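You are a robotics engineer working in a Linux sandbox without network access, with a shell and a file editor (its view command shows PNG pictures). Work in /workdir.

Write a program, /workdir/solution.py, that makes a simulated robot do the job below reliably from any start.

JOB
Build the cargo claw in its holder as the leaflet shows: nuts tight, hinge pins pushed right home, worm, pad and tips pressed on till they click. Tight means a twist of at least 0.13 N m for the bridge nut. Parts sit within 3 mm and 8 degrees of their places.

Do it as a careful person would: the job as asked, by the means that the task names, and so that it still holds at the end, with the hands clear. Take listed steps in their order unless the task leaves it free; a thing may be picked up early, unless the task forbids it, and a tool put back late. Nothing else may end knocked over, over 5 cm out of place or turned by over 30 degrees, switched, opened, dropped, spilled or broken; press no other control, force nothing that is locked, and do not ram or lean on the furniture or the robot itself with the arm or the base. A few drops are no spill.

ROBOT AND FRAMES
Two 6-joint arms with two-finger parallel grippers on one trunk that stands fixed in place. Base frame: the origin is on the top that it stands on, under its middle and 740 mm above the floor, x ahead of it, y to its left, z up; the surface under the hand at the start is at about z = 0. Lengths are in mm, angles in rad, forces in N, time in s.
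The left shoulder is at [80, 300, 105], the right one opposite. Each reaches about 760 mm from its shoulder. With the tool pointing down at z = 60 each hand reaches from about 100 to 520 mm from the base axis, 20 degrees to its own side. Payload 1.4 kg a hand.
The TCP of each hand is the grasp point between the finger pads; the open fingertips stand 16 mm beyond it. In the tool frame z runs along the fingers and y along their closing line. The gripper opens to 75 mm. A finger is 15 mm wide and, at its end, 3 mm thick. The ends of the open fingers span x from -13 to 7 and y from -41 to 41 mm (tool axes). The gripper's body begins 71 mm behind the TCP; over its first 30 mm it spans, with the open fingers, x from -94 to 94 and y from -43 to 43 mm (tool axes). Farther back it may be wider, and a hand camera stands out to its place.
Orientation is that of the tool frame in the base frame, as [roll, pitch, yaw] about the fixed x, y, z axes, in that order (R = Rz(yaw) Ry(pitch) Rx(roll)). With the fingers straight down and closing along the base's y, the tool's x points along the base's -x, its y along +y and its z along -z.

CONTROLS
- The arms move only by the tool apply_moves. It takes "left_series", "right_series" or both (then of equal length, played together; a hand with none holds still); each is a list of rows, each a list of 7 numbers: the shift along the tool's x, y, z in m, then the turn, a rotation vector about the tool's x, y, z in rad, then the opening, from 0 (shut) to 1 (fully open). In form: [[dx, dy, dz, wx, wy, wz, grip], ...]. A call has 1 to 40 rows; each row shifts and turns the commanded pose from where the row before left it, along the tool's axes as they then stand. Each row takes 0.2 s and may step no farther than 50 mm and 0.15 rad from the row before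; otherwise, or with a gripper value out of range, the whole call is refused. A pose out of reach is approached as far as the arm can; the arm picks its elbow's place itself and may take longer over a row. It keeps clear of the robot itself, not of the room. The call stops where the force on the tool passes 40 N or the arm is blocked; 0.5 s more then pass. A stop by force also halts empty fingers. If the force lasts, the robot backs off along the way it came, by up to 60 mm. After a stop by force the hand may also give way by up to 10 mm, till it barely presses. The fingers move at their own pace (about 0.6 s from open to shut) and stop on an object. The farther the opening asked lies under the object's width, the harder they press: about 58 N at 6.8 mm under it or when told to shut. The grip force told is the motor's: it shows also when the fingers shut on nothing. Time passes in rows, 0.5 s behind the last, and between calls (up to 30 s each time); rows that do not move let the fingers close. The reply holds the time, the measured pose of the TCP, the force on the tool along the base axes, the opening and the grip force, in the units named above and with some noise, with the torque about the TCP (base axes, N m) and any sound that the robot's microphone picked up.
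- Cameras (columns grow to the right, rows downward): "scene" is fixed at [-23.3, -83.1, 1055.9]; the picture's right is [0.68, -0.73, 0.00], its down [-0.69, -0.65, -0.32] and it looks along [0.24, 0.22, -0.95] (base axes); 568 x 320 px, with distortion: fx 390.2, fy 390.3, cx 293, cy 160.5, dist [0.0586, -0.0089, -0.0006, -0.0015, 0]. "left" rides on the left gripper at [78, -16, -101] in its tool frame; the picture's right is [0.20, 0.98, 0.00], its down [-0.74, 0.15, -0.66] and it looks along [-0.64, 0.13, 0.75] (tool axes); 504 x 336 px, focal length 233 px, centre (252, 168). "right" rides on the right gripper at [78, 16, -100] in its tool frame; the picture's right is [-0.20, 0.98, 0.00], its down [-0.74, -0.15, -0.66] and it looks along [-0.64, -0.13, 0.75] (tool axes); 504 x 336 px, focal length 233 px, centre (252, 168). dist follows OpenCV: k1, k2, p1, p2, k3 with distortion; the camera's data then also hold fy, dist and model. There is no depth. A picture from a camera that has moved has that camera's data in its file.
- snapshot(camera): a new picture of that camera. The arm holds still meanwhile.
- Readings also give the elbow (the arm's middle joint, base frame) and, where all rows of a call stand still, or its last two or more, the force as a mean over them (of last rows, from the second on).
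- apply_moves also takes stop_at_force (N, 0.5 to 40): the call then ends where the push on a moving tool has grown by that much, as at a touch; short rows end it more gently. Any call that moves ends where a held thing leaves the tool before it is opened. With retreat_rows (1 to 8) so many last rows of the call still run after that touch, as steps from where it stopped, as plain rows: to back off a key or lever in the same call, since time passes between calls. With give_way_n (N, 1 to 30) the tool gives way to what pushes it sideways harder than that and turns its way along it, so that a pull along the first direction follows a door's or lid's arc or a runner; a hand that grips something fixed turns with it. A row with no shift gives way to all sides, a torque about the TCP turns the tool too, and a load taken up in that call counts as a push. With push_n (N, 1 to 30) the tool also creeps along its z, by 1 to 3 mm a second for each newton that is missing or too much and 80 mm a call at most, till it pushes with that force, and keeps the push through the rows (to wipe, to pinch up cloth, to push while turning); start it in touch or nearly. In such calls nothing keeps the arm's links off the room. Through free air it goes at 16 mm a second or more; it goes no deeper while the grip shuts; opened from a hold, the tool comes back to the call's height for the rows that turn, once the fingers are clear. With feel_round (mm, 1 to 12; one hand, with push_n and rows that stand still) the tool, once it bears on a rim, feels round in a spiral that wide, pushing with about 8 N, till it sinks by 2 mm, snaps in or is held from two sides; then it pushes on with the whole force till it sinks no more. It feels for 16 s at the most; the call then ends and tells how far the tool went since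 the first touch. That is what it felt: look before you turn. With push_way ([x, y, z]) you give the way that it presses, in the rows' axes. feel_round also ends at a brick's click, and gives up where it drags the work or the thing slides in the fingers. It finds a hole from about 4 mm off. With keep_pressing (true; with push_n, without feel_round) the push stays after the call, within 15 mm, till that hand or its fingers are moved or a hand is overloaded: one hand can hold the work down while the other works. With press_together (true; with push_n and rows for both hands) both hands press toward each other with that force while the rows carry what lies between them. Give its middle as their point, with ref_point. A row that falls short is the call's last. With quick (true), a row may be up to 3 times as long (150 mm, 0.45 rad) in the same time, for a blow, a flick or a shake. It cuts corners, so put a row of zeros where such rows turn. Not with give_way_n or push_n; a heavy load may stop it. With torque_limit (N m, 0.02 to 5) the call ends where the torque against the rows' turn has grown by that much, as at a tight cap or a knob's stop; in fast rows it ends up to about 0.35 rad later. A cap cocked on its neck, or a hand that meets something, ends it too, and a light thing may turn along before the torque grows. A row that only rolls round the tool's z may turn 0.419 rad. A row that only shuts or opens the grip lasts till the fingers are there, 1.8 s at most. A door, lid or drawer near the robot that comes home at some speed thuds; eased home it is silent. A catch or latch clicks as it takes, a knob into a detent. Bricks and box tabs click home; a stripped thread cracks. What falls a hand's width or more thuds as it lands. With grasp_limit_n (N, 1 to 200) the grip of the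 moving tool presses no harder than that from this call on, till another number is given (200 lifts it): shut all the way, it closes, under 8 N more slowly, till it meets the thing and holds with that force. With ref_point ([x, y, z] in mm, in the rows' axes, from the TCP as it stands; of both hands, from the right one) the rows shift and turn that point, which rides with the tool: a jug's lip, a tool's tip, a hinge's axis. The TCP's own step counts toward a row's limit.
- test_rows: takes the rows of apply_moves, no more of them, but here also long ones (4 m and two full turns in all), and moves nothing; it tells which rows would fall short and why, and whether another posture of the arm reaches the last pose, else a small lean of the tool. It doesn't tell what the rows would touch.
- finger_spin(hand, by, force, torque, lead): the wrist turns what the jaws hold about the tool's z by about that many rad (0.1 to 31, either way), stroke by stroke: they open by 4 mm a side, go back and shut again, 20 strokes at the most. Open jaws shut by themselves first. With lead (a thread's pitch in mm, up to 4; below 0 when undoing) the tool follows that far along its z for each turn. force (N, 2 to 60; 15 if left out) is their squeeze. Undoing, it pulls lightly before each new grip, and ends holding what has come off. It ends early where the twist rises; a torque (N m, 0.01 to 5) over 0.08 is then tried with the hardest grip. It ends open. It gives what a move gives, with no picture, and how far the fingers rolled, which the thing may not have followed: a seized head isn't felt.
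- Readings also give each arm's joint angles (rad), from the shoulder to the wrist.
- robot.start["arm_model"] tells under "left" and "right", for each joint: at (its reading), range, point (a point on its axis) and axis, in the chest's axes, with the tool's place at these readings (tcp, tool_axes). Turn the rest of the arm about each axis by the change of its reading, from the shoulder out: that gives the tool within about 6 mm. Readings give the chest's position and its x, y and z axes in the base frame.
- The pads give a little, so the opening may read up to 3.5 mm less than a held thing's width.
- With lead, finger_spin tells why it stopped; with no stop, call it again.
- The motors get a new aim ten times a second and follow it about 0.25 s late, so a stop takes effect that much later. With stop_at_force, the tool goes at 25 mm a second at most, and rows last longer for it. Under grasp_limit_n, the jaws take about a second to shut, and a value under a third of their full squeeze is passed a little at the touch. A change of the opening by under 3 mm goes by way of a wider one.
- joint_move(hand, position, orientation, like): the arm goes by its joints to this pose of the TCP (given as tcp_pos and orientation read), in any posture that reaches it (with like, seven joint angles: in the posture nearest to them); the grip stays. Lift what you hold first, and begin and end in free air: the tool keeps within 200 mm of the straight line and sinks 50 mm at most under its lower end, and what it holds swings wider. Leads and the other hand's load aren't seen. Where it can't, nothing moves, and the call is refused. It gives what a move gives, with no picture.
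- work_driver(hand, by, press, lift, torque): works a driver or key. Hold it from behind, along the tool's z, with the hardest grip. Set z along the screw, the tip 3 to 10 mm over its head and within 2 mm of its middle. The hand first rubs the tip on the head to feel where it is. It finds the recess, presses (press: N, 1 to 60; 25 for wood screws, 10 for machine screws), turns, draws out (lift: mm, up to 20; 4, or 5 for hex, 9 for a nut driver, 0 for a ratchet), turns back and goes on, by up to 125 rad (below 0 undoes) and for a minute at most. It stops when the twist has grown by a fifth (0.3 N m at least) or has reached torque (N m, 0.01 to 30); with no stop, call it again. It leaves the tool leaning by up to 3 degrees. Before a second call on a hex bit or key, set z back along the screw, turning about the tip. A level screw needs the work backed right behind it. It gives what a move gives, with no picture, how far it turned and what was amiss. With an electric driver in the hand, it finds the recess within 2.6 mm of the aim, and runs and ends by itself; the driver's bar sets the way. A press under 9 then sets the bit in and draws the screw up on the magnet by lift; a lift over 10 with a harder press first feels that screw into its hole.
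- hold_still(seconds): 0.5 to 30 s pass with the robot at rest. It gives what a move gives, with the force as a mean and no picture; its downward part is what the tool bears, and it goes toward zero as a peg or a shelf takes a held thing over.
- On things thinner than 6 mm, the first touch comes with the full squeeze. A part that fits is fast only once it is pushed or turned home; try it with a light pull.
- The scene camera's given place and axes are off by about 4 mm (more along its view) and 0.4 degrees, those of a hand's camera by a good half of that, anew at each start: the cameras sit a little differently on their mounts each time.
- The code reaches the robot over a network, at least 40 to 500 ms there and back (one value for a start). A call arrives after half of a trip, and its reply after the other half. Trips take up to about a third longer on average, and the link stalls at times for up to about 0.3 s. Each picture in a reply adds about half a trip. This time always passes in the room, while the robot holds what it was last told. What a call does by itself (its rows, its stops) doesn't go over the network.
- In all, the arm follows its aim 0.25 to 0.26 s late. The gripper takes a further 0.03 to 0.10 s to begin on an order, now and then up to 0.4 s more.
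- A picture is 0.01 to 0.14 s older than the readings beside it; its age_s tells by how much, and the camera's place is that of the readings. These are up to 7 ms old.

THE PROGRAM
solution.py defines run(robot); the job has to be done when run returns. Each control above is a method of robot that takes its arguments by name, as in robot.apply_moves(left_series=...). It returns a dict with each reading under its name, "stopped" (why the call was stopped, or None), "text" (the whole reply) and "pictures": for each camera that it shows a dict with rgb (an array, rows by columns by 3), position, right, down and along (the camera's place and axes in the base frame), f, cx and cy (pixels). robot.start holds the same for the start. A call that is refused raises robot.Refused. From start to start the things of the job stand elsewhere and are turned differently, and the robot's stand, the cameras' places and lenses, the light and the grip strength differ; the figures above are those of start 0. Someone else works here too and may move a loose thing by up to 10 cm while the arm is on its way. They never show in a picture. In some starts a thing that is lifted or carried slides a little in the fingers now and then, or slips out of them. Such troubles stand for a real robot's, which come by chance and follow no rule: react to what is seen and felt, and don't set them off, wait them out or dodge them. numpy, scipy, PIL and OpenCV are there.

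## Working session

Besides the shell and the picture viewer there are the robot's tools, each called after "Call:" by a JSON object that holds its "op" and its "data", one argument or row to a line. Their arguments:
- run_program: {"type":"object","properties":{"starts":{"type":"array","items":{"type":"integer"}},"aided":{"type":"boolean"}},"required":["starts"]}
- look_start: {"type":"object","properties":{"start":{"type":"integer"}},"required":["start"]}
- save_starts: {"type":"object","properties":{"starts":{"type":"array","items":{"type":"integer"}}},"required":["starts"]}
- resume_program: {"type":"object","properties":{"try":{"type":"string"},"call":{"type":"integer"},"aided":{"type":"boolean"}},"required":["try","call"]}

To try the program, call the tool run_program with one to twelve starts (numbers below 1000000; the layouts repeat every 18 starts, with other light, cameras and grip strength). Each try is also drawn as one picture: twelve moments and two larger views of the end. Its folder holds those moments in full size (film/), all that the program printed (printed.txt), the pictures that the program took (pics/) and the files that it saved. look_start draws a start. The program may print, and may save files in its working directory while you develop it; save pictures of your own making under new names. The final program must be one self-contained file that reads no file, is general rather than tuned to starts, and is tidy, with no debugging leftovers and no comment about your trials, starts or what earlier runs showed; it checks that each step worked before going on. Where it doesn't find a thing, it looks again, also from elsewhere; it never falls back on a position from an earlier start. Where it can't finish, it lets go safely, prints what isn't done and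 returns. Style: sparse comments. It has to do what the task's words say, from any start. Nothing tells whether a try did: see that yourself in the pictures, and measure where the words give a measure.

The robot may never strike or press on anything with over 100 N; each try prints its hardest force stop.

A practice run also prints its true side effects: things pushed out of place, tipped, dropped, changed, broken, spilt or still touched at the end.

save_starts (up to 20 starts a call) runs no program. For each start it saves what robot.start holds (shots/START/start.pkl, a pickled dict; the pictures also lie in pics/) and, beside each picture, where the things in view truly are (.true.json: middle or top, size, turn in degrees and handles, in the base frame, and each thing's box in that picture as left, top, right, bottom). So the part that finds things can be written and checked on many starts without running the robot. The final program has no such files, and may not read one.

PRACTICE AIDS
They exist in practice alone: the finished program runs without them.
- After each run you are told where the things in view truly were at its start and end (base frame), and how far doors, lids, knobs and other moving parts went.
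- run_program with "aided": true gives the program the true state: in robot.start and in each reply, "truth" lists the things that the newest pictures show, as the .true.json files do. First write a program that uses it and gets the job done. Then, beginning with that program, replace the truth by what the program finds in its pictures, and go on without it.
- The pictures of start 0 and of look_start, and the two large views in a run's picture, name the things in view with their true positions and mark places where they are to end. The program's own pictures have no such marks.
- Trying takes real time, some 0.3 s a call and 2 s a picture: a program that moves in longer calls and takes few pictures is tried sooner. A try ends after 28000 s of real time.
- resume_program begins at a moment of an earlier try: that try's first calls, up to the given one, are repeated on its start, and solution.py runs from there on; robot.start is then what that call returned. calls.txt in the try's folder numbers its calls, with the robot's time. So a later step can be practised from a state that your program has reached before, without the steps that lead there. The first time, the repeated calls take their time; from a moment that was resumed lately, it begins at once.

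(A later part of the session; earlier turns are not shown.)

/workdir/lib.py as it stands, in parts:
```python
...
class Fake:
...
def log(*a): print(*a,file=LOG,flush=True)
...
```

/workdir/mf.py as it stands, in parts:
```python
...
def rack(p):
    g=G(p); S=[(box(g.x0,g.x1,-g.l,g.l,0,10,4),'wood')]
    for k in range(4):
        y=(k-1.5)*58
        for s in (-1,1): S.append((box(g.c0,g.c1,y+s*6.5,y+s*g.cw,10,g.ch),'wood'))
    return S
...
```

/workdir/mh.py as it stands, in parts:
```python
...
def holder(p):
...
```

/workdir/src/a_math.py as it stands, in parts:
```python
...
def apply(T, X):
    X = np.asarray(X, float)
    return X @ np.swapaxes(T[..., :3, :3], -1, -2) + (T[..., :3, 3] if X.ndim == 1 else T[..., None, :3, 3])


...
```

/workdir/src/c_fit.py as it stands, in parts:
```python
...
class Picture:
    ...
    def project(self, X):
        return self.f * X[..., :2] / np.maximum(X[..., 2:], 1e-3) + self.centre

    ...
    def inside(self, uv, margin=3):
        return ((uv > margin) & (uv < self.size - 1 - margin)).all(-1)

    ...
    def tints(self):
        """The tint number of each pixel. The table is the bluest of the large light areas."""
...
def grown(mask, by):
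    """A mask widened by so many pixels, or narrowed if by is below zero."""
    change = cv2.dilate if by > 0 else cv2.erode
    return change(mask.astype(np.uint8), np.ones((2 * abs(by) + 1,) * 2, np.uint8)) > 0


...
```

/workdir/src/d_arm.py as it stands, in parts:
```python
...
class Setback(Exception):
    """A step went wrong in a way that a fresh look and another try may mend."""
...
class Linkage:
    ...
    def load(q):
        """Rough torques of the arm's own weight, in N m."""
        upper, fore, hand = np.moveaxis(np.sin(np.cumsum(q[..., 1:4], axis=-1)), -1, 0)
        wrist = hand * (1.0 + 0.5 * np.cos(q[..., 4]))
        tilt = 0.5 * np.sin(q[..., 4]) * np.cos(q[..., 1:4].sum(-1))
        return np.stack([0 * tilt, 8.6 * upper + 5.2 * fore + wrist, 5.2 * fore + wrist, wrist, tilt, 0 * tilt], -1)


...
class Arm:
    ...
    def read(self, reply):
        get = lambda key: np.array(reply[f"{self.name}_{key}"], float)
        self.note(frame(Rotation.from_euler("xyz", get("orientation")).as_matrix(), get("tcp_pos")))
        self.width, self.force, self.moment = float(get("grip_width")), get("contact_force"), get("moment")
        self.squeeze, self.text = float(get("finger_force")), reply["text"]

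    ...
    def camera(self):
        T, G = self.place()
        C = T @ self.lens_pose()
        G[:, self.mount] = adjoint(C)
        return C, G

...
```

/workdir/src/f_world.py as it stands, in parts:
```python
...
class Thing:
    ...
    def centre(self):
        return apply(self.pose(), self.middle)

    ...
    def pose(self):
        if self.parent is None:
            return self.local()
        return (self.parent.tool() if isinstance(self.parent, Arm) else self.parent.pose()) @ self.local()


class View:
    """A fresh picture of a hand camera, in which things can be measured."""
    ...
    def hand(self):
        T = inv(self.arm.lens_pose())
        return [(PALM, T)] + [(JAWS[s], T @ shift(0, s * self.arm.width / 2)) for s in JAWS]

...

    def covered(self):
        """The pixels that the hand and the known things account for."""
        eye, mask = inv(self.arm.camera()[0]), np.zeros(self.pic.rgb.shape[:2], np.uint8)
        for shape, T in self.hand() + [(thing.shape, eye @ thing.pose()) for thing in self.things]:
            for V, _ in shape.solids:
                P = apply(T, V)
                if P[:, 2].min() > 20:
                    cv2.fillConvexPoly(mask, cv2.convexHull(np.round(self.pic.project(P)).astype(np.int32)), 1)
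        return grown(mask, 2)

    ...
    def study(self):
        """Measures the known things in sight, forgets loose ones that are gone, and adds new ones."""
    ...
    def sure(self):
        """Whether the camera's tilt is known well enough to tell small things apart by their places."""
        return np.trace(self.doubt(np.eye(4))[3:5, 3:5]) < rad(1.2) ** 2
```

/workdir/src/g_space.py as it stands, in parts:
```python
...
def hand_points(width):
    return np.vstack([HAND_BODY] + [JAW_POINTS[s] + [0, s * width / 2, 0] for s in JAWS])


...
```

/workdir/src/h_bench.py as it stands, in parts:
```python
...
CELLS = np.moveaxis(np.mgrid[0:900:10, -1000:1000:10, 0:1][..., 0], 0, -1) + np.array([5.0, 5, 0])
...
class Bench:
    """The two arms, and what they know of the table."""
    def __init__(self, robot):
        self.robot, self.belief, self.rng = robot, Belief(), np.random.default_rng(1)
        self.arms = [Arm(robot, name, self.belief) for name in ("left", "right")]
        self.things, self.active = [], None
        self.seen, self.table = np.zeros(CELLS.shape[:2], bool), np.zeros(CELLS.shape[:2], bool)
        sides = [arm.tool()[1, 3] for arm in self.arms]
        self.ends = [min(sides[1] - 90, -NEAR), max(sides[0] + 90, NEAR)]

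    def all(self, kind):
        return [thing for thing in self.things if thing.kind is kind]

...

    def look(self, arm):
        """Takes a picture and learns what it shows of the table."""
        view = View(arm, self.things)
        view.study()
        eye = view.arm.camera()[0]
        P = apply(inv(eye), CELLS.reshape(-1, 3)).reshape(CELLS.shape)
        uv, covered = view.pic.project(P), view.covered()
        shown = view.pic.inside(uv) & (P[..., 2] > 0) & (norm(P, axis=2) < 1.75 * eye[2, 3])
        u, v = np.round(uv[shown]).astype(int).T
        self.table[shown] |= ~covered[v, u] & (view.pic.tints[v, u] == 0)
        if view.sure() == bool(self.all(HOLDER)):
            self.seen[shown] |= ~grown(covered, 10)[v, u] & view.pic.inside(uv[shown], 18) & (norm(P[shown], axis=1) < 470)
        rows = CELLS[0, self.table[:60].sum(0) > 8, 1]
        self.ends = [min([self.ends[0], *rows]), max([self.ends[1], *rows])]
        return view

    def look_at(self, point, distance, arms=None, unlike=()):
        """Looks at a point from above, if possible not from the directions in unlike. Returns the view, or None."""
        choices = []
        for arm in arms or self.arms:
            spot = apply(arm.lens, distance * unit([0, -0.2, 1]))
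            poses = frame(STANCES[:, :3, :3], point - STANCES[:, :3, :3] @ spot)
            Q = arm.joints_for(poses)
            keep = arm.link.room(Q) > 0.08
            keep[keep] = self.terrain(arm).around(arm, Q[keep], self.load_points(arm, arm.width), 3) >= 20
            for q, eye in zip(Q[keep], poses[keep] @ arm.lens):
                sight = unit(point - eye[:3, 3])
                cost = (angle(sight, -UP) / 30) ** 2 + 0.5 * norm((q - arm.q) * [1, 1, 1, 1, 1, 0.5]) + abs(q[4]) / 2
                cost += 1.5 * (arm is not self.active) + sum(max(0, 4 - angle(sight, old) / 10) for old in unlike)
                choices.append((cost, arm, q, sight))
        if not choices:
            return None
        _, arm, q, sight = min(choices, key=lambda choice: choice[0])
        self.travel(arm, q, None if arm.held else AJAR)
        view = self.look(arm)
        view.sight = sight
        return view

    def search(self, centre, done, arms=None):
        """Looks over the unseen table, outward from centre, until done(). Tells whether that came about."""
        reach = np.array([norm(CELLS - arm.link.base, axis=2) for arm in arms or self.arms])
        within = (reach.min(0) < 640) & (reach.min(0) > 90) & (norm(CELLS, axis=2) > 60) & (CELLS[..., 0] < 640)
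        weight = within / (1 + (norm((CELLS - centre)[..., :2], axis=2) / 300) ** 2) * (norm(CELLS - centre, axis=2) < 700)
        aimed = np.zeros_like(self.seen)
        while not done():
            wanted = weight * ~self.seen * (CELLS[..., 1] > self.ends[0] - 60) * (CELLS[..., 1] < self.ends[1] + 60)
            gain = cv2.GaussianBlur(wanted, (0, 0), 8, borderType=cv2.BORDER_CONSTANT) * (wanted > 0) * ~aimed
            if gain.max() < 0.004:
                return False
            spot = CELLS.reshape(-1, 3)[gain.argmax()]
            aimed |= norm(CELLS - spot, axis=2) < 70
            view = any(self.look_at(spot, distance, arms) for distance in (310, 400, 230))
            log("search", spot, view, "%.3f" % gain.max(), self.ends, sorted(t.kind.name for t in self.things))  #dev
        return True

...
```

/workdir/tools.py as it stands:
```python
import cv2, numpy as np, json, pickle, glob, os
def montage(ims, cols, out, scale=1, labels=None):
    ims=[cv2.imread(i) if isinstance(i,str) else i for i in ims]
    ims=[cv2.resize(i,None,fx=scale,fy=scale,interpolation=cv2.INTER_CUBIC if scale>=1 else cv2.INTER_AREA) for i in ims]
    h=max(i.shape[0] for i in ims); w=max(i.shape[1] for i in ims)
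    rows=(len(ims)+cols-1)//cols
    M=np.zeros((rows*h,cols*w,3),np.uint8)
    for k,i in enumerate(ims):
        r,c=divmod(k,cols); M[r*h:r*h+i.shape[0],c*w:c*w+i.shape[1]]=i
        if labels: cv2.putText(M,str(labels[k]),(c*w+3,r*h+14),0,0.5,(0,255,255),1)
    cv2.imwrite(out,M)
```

View /workdir/v/a.png

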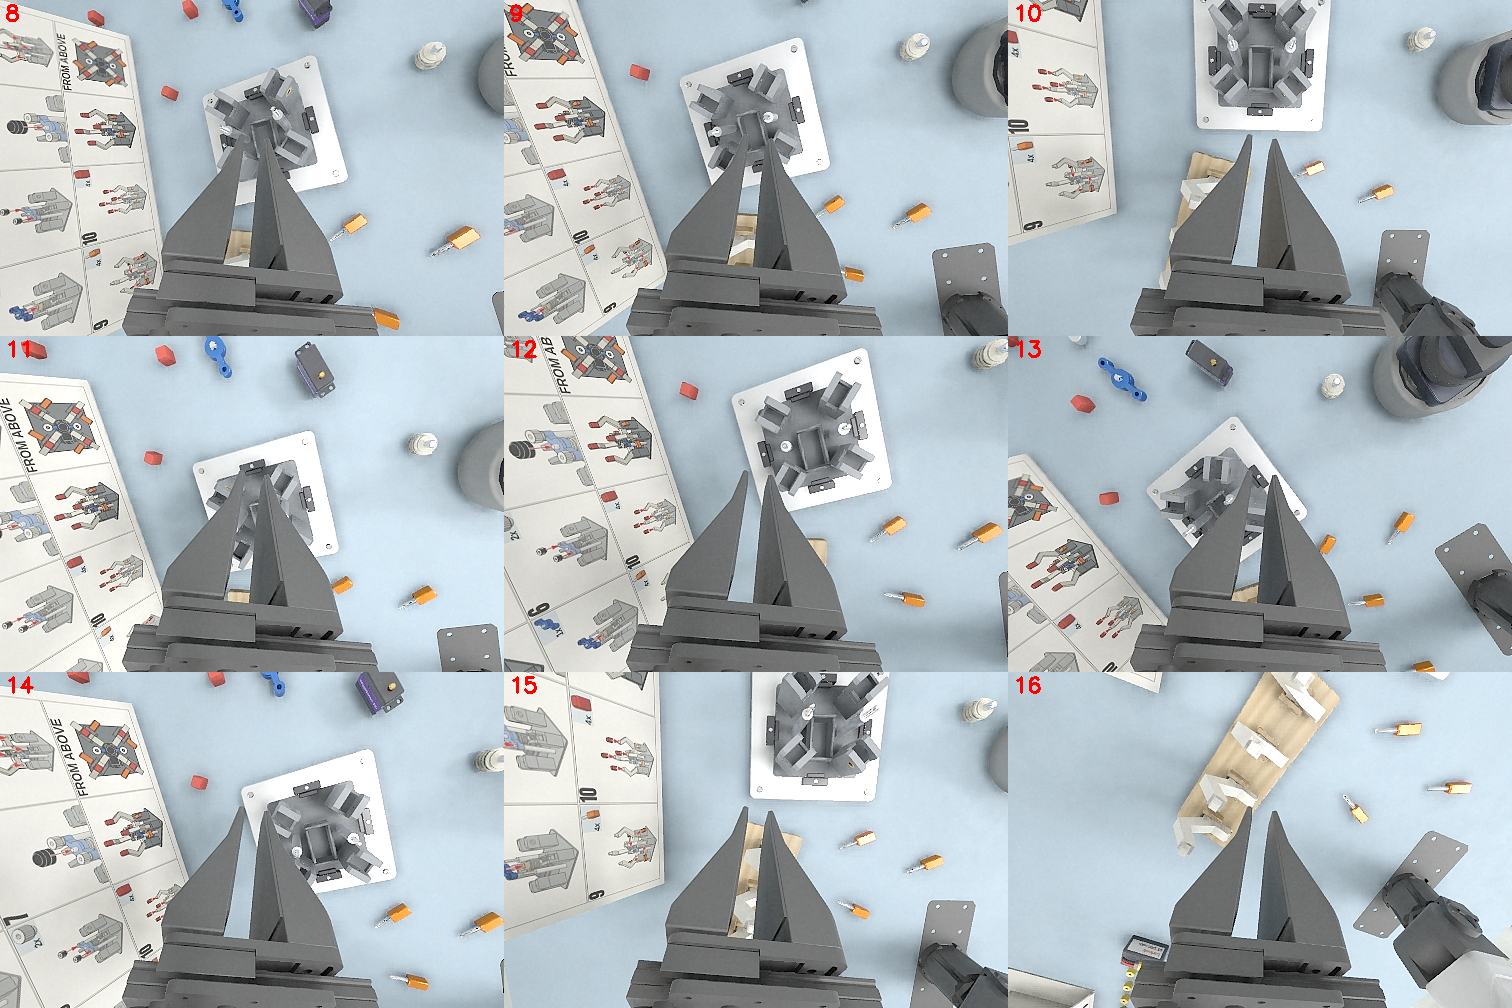

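```bash
cd /workdir && python - <<'E'
p='src/h_bench.py'; s=open(p).read()
s=s.replace("self.seen, self.table = np.zeros(CELLS.shape[:2], bool), np.zeros(CELLS.shape[:2], bool)","self.seen, self.table, self.wood = np.zeros((3, *CELLS.shape[:2]), bool)")
a=s.index("    def look(self, arm):"); b=s.index("    def look_at(")
s=s[:a]+'''    def look(self, arm):
        """Takes a picture and learns what it shows of the table."""
        view = View(arm, self.things)
        view.study()
        eye = view.arm.camera()[0]
        P = apply(inv(eye), CELLS.reshape(-1, 3)).reshape(CELLS.shape)
        uv, covered, far = view.pic.project(P), view.covered(), norm(P, axis=2)
        shown = view.pic.inside(uv) & (P[..., 2] > 0) & (far < 1.75 * eye[2, 3])
        u, v = np.round(uv[shown]).astype(int).T
        self.table[shown] |= ~covered[v, u] & (view.pic.tints[v, u] == 0)
        self.wood[shown] |= grown(RACK.key[view.pic.tints] & ~covered, -2)[v, u]
        if view.sure() == bool(self.all(HOLDER)):
            plain = ~grown(view.covered(()), 12)[v, u] & view.pic.inside(uv[shown], 18)
            self.seen[shown] |= plain & (far[shown] < 470) & (far[shown] > 1.05 * eye[2, 3])
        rows = CELLS[0, self.table[:60].sum(0) > 8, 1].tolist()
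        self.ends = [min([self.ends[0], *rows]), max([self.ends[1], *rows])]
        return view

'''+s[b:]
a=s.index("    def search(self")
s=s[:a]+'''    def search(self, centre, done):
        """Looks over the unseen table, outward from centre, until done(). Tells whether that came about."""
        reach, off = np.min([norm(CELLS - arm.link.base, axis=2) for arm in self.hands], 0), norm((CELLS - centre)[..., :2], axis=2)
        within = (reach < 640) & (reach > 90) & (norm(CELLS, axis=2) > 60) & (CELLS[..., 0] < 640) & (off < 700)
        aimed = np.zeros_like(self.seen)
        while not done():
            wanted = ~self.seen * (CELLS[..., 1] > self.ends[0] - 60) * (CELLS[..., 1] < self.ends[1] + 60)
            wanted = within / (1 + (off / 300) ** 2) * (wanted + 30 * self.wood * (not self.all(RACK)))
            gain = cv2.GaussianBlur(wanted, (0, 0), 8, borderType=cv2.BORDER_CONSTANT) * (wanted > 0) * ~aimed
            if gain.max() < 0.004:
                return False
            spot = CELLS.reshape(-1, 3)[gain.argmax()]
            aimed |= norm(CELLS - spot, axis=2) < 70
            view = any(self.look_at(spot, distance) for distance in (310, 400, 230))
            log("search", spot, view, "%.3f" % gain.max(), len(self.things))  #dev
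        return True

    def look_round(self, point, distances, arms=None, done=lambda: False):
        """Looks at a point from one side after another, until done(). Returns the number of looks."""
        sights = []
        for distance in distances:
            view = None if done() else self.look_at(point, distance, arms, sights)
            sights += [view.sight] if view else []
        return len(sights)

    def survey(self):
        """Finds the holder and the rack, gauges both arms on the holder, then finds the parts."""
        for _ in range(2):
            self.seen[:] = False
            self.search(np.array([300.0, 0, 0]), lambda: self.all(HOLDER) and self.all(RACK))
        if not (self.all(HOLDER) and self.all(RACK)):
            raise Setback("the holder or the rack was not found")
        self.holder, self.rack = self.all(HOLDER)[0], self.all(RACK)[0]
        self.hands = [arm for arm in sorted(self.arms, key=lambda arm: arm is not self.active)
                      if self.look_round(self.holder.centre(), (200, 260, 200), [arm]) > 1]
        self.look_round(self.rack.centre(), (290, 250, 330, 290), done=lambda: len(self.all(FINGER)) == FINGER.count)
        self.search(self.holder.centre(), lambda: all(len(self.all(kind)) >= kind.count for kind in PARTS))
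'''
s=s.replace("for arm in arms or self.arms:\n            spot","for arm in arms or self.hands:\n            spot")
s=s.replace("self.things, self.active = [], None","self.things, self.active, self.hands = [], None, self.arms")
open(p,'w').write(s)
p='src/f_world.py'; s=open(p).read()
s=s.replace('''    def covered(self):''','''    def covered(self, things=None):''')
s=s.replace("for shape, T in self.hand() + [(thing.shape, eye @ thing.pose()) for thing in self.things]:","for shape, T in self.hand() + [(thing.shape, eye @ thing.pose()) for thing in (self.things if things is None else things)]:")
open(p,'w').write(s)
E
python - <<'E'
import sys; sys.path.insert(0,'/workdir')
from lib import *
g=pickle.load(open('/workdir/runs/009_start0/guard.pkl','rb'))
b=Bench(Fake(0)); 
print(len(g),g[0]); 
for A in b.arms: print(A.link.limits.T, A.link.lengths, A.link.shoulder, A.link.wrist,A.link.base)
A=b.arms[1]
import collections
print(collections.Counter(t[:110] for q,t in g).most_common(8))
E
```

```text
200 (array([ 1.72, -0.42,  2.2 ,  1.28,  0.55,  1.43]), "right hand would fall short: row 4, 5, 6, 7, 8 (row 4: the arm would meet the robot's body; short by 74.0 mm and 0.122 rad; another posture of the arm reaches the last pose)")
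[[-3.02 -1.54  0.12 -1.3  -1.54 -2.06]
 [ 2.58  2.06  2.81  1.78  1.54  2.06]] [264.03 252.23  74.04] [ 20. 105.] [ -44.02    0.06 -166.28] [ 60.3 300.    0. ]
[[-2.58 -1.54  0.12 -1.3  -1.54 -2.06]
 [ 3.02  2.06  2.81  1.78  1.54  2.06]] [264.01 252.32  74.03] [ 20. 105.] [ -44.03    0.07 -166.23] [  60.3 -300.     0. ]
[('every row is in reach', 122), ("right hand would fall short: row 8 (row 8: the arm would meet the robot's body; short by 10.0 mm and 0.0 rad; ", 2), ("right hand would fall short: row 8 (row 8: the arm would meet the robot's body; short by 11.0 mm and 0.0 rad; ", 2), ("right hand would fall short: row 8 (row 8: the arm would meet the robot's body; short by 26.0 mm and 0.052 rad", 2), ("right hand would fall short: row 8 (row 8: the arm would meet the robot's body; short by 16.0 mm and 0.017 rad", 2), ("right hand would fall short: row 8 (row 8: the arm would meet the robot's body; short by 24.0 mm and 0.017 rad", 2), ("right hand would fall short: row 8 (row 8: the arm would meet the robot's body; short by 28.0 mm and 0.0 rad; ", 2), ("right hand would fall short: row 5, 6, 7, 8 (row 5: the arm would meet the robot's body; short by 17.0 mm and ", 2)]
```

```bash
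cd /workdir && python - <<'E'
import sys; sys.path.insert(0,'/workdir')
from lib import *
import re
g=pickle.load(open('/workdir/runs/009_start0/guard.pkl','rb'))
b=Bench(Fake(0)); A=b.arms[1]
rows=[]
X=hand_points(12)
for q,t in g:
    T=A.link.pose(q); P=apply(T,X)
    dp=np.hypot(P[:,0],P[:,1]); dp=dp.min()
    db=norm(P[:,:2]-A.link.base[:2],axis=1)[P[:,2]<170]; db=db.min() if len(db) else 999
    last='in reach' not in t and re.search(r'row [\d, ]*',t).group(0)
    rows.append((dp,db,T[:3,3],last,t))
ok=np.array([not r[3] for r in rows]); D=np.array([r[:2] for r in rows])
print('pole: min ok',np.sort(D[ok,0])[:12]); print('base: min ok',np.sort(D[ok,1])[:12])
for r in sorted(rows,key=lambda r:min(r[:2])):
    if r[3] and min(r[:2])>35: print('%.0f %.0f'%r[:2],r[2].round(),r[4][29:150])
E
```

```text
pole: min ok [14.75 18.33 21.16 47.83 49.58 50.46 51.4  54.43 54.81 58.98 63.94 64.8 ]
base: min ok [14.29 28.66 29.09 35.22 38.17 46.39 46.62 48.53 49.93 54.92 56.61 57.15]
239 40 [ 201. -201.   36.] row 8 (row 8: the arm would meet the robot's body; short by 16.0 mm and 0.017 rad; no clear posture reaches the last pose
42 159 [ 37. -92.  38.] row 7, 8 (row 7: the arm would meet the robot's body; short by 13.0 mm and 0.0 rad; another posture of the arm reaches th
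233 42 [ 168. -242.   60.] row 8 (row 8: the arm would meet the robot's body; short by 22.0 mm and 0.035 rad; no clear posture reaches the last pose
113 42 [ 117. -128.   26.] row 8 (row 8: the arm would meet the robot's body; short by 26.0 mm and 0.052 rad; no clear posture reaches the last pose
44 121 [ 90. -40.  36.] row 8 (row 8: the arm would meet the robot's body; short by 15.0 mm and 0.035 rad; no clear posture reaches the last pose
44 180 [129. -39.  19.] row 8 (row 8: the arm would meet the robot's body; short by 13.0 mm and 0.0 rad; no clear posture reaches the last pose f
241 48 [ 216. -199.   20.] row 8 (row 8: the arm would meet the robot's body; short by 20.0 mm and 0.035 rad; no clear posture reaches the last pose
79 50 [  93. -127.   17.] row 8 (row 8: the arm would meet the robot's body; short by 16.0 mm and 0.017 rad; no clear posture reaches the last pose
53 109 [  55. -109.   36.] row 8 (row 8: the arm would meet the robot's body; short by 25.0 mm and 0.035 rad; another posture of the arm reaches the
248 53 [ 171. -266.   66.] row 8 (row 8: the arm would meet the robot's body; short by 14.0 mm and 0.017 rad; no clear posture reaches the last pose
109 54 [  99. -206.   55.] row 8 (row 8: the arm would meet the robot's body; short by 36.0 mm and 0.0 rad; no clear posture reaches the last pose f
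54 138 [  23. -110.   45.] row 5, 6, 7, 8 (row 5: the arm would meet the robot's body; short by 17.0 mm and 0.017 rad; another posture of the arm re
326 56 [ 121. -392.   45.] row 8 (row 8: the arm would meet the robot's body; short by 33.0 mm and 0.035 rad; no clear posture reaches the last pose
118 57 [  57. -181.   68.] row 8 (row 8: the arm would meet the robot's body; short by 10.0 mm and 0.0 rad; no clear posture reaches the last pose f
86 59 [  47. -153.   20.] row 4, 5, 6, 7, 8 (row 4: the arm would meet the robot's body; short by 27.0 mm and 0.07 rad; no clear posture reaches th
277 60 [ 149. -350.   66.] row 8 (row 8: the arm would meet the robot's body; short by 16.0 mm and 0.0 rad; no clear posture reaches the last pose f
60 71 [  25. -116.   61.] row 4, 5, 6, 7, 8 (row 4: the arm would meet the robot's body; short by 84.0 mm and 0.227 rad; another posture of the arm
148 62 [  53. -191.   58.] row 8 (row 8: the arm would meet the robot's body; short by 31.0 mm and 0.017 rad; no clear posture reaches the last pose
321 62 [ 145. -353.   42.] row 8 (row 8: the arm would meet the robot's body; short by 24.0 mm and 0.017 rad; no clear posture reaches the last pose
312 63 [  71. -432.   47.] row 8 (row 8: the arm would meet the robot's body; short by 10.0 mm and 0.0 rad; no clear posture reaches the last pose f
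215 63 [ 171. -298.   40.] row 8 (row 8: the arm would meet the robot's body; short by 28.0 mm and 0.0 rad; no clear posture reaches the last pose f
64 126 [ 100. -133.   54.] row 6, 7, 8 (row 6: the arm would meet the robot's body; short by 19.0 mm and 0.017 rad; another posture of the arm reach
119 71 [ 129. -206.   52.] row 8 (row 8: the arm would meet the robot's body; short by 17.0 mm and 0.0 rad; no clear posture reaches the last pose f
354 71 [  91. -429.   59.] row 8 (row 8: the arm would meet the robot's body; short by 7.0 mm and 0.0 rad; no clear posture reaches the last pose fr
73 125 [ 105. -135.   28.] row 4, 5, 6, 7, 8 (row 4: the arm would meet the robot's body; short by 22.0 mm and 0.105 rad; another posture of the arm
297 75 [ 161. -373.   52.] row 8 (row 8: the arm would meet the robot's body; short by 11.0 mm and 0.0 rad; no clear posture reaches the last pose f
75 133 [  55. -107.   69.] row 4, 5, 6, 7, 8 (row 4: the arm would meet the robot's body; short by 117.0 mm and 0.192 rad; another posture of the ar
110 79 [  68. -135.   54.] row 4, 5, 6, 7, 8 (row 4: the arm would meet the robot's body; short by 100.0 mm and 0.506 rad; no clear posture reaches 
137 79 [  63. -174.   43.] row 4, 5, 6, 7, 8 (row 4: the arm would meet the robot's body; short by 118.0 mm and 0.559 rad; no clear posture reaches 
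83 114 [  73. -139.   64.] row 6, 7, 8 (row 6: the arm would meet the robot's body; short by 48.0 mm and 0.035 rad; another posture of the arm reach
88 136 [  79. -116.   21.] row 5, 6, 7, 8 (row 5: the arm would meet the robot's body; short by 37.0 mm and 0.0 rad; another posture of the arm reac
390 91 [ 106. -429.   55.] row 8 (row 8: the arm would meet the robot's body; short by 10.0 mm and 0.017 rad; no clear posture reaches the last pose
396 95 [  74. -449.   33.] row 8 (row 8: the arm would meet the robot's body; short by 11.0 mm and 0.0 rad; no clear posture reaches the last pose f
96 121 [  83. -123.   55.] row 4, 5, 6, 7, 8 (row 4: the arm would meet the robot's body; short by 74.0 mm and 0.122 rad; another posture of the arm
106 98 [  73. -133.   69.] row 4, 5, 6, 7, 8 (row 4: the arm would meet the robot's body; short by 95.0 mm and 0.471 rad; another posture of the arm
99 120 [  57. -133.   49.] row 5, 6, 7, 8 (row 5: the arm would meet the robot's body; short by 39.0 mm and 0.0 rad; another posture of the arm reac
123 100 [ 111. -147.   61.] row 4, 5, 6, 7, 8 (row 4: the arm would meet the robot's body; short by 26.0 mm and 0.035 rad; another posture of the arm
103 113 [  53. -140.   67.] row 4, 5, 6, 7, 8 (row 4: the arm would meet the robot's body; short by 122.0 mm and 0.593 rad; another posture of the ar
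111 111 [ 101. -127.   34.] row 4, 5 (row 4: the arm would meet the robot's body; short by 43.0 mm and 0.07 rad; another posture of the arm reaches t
```

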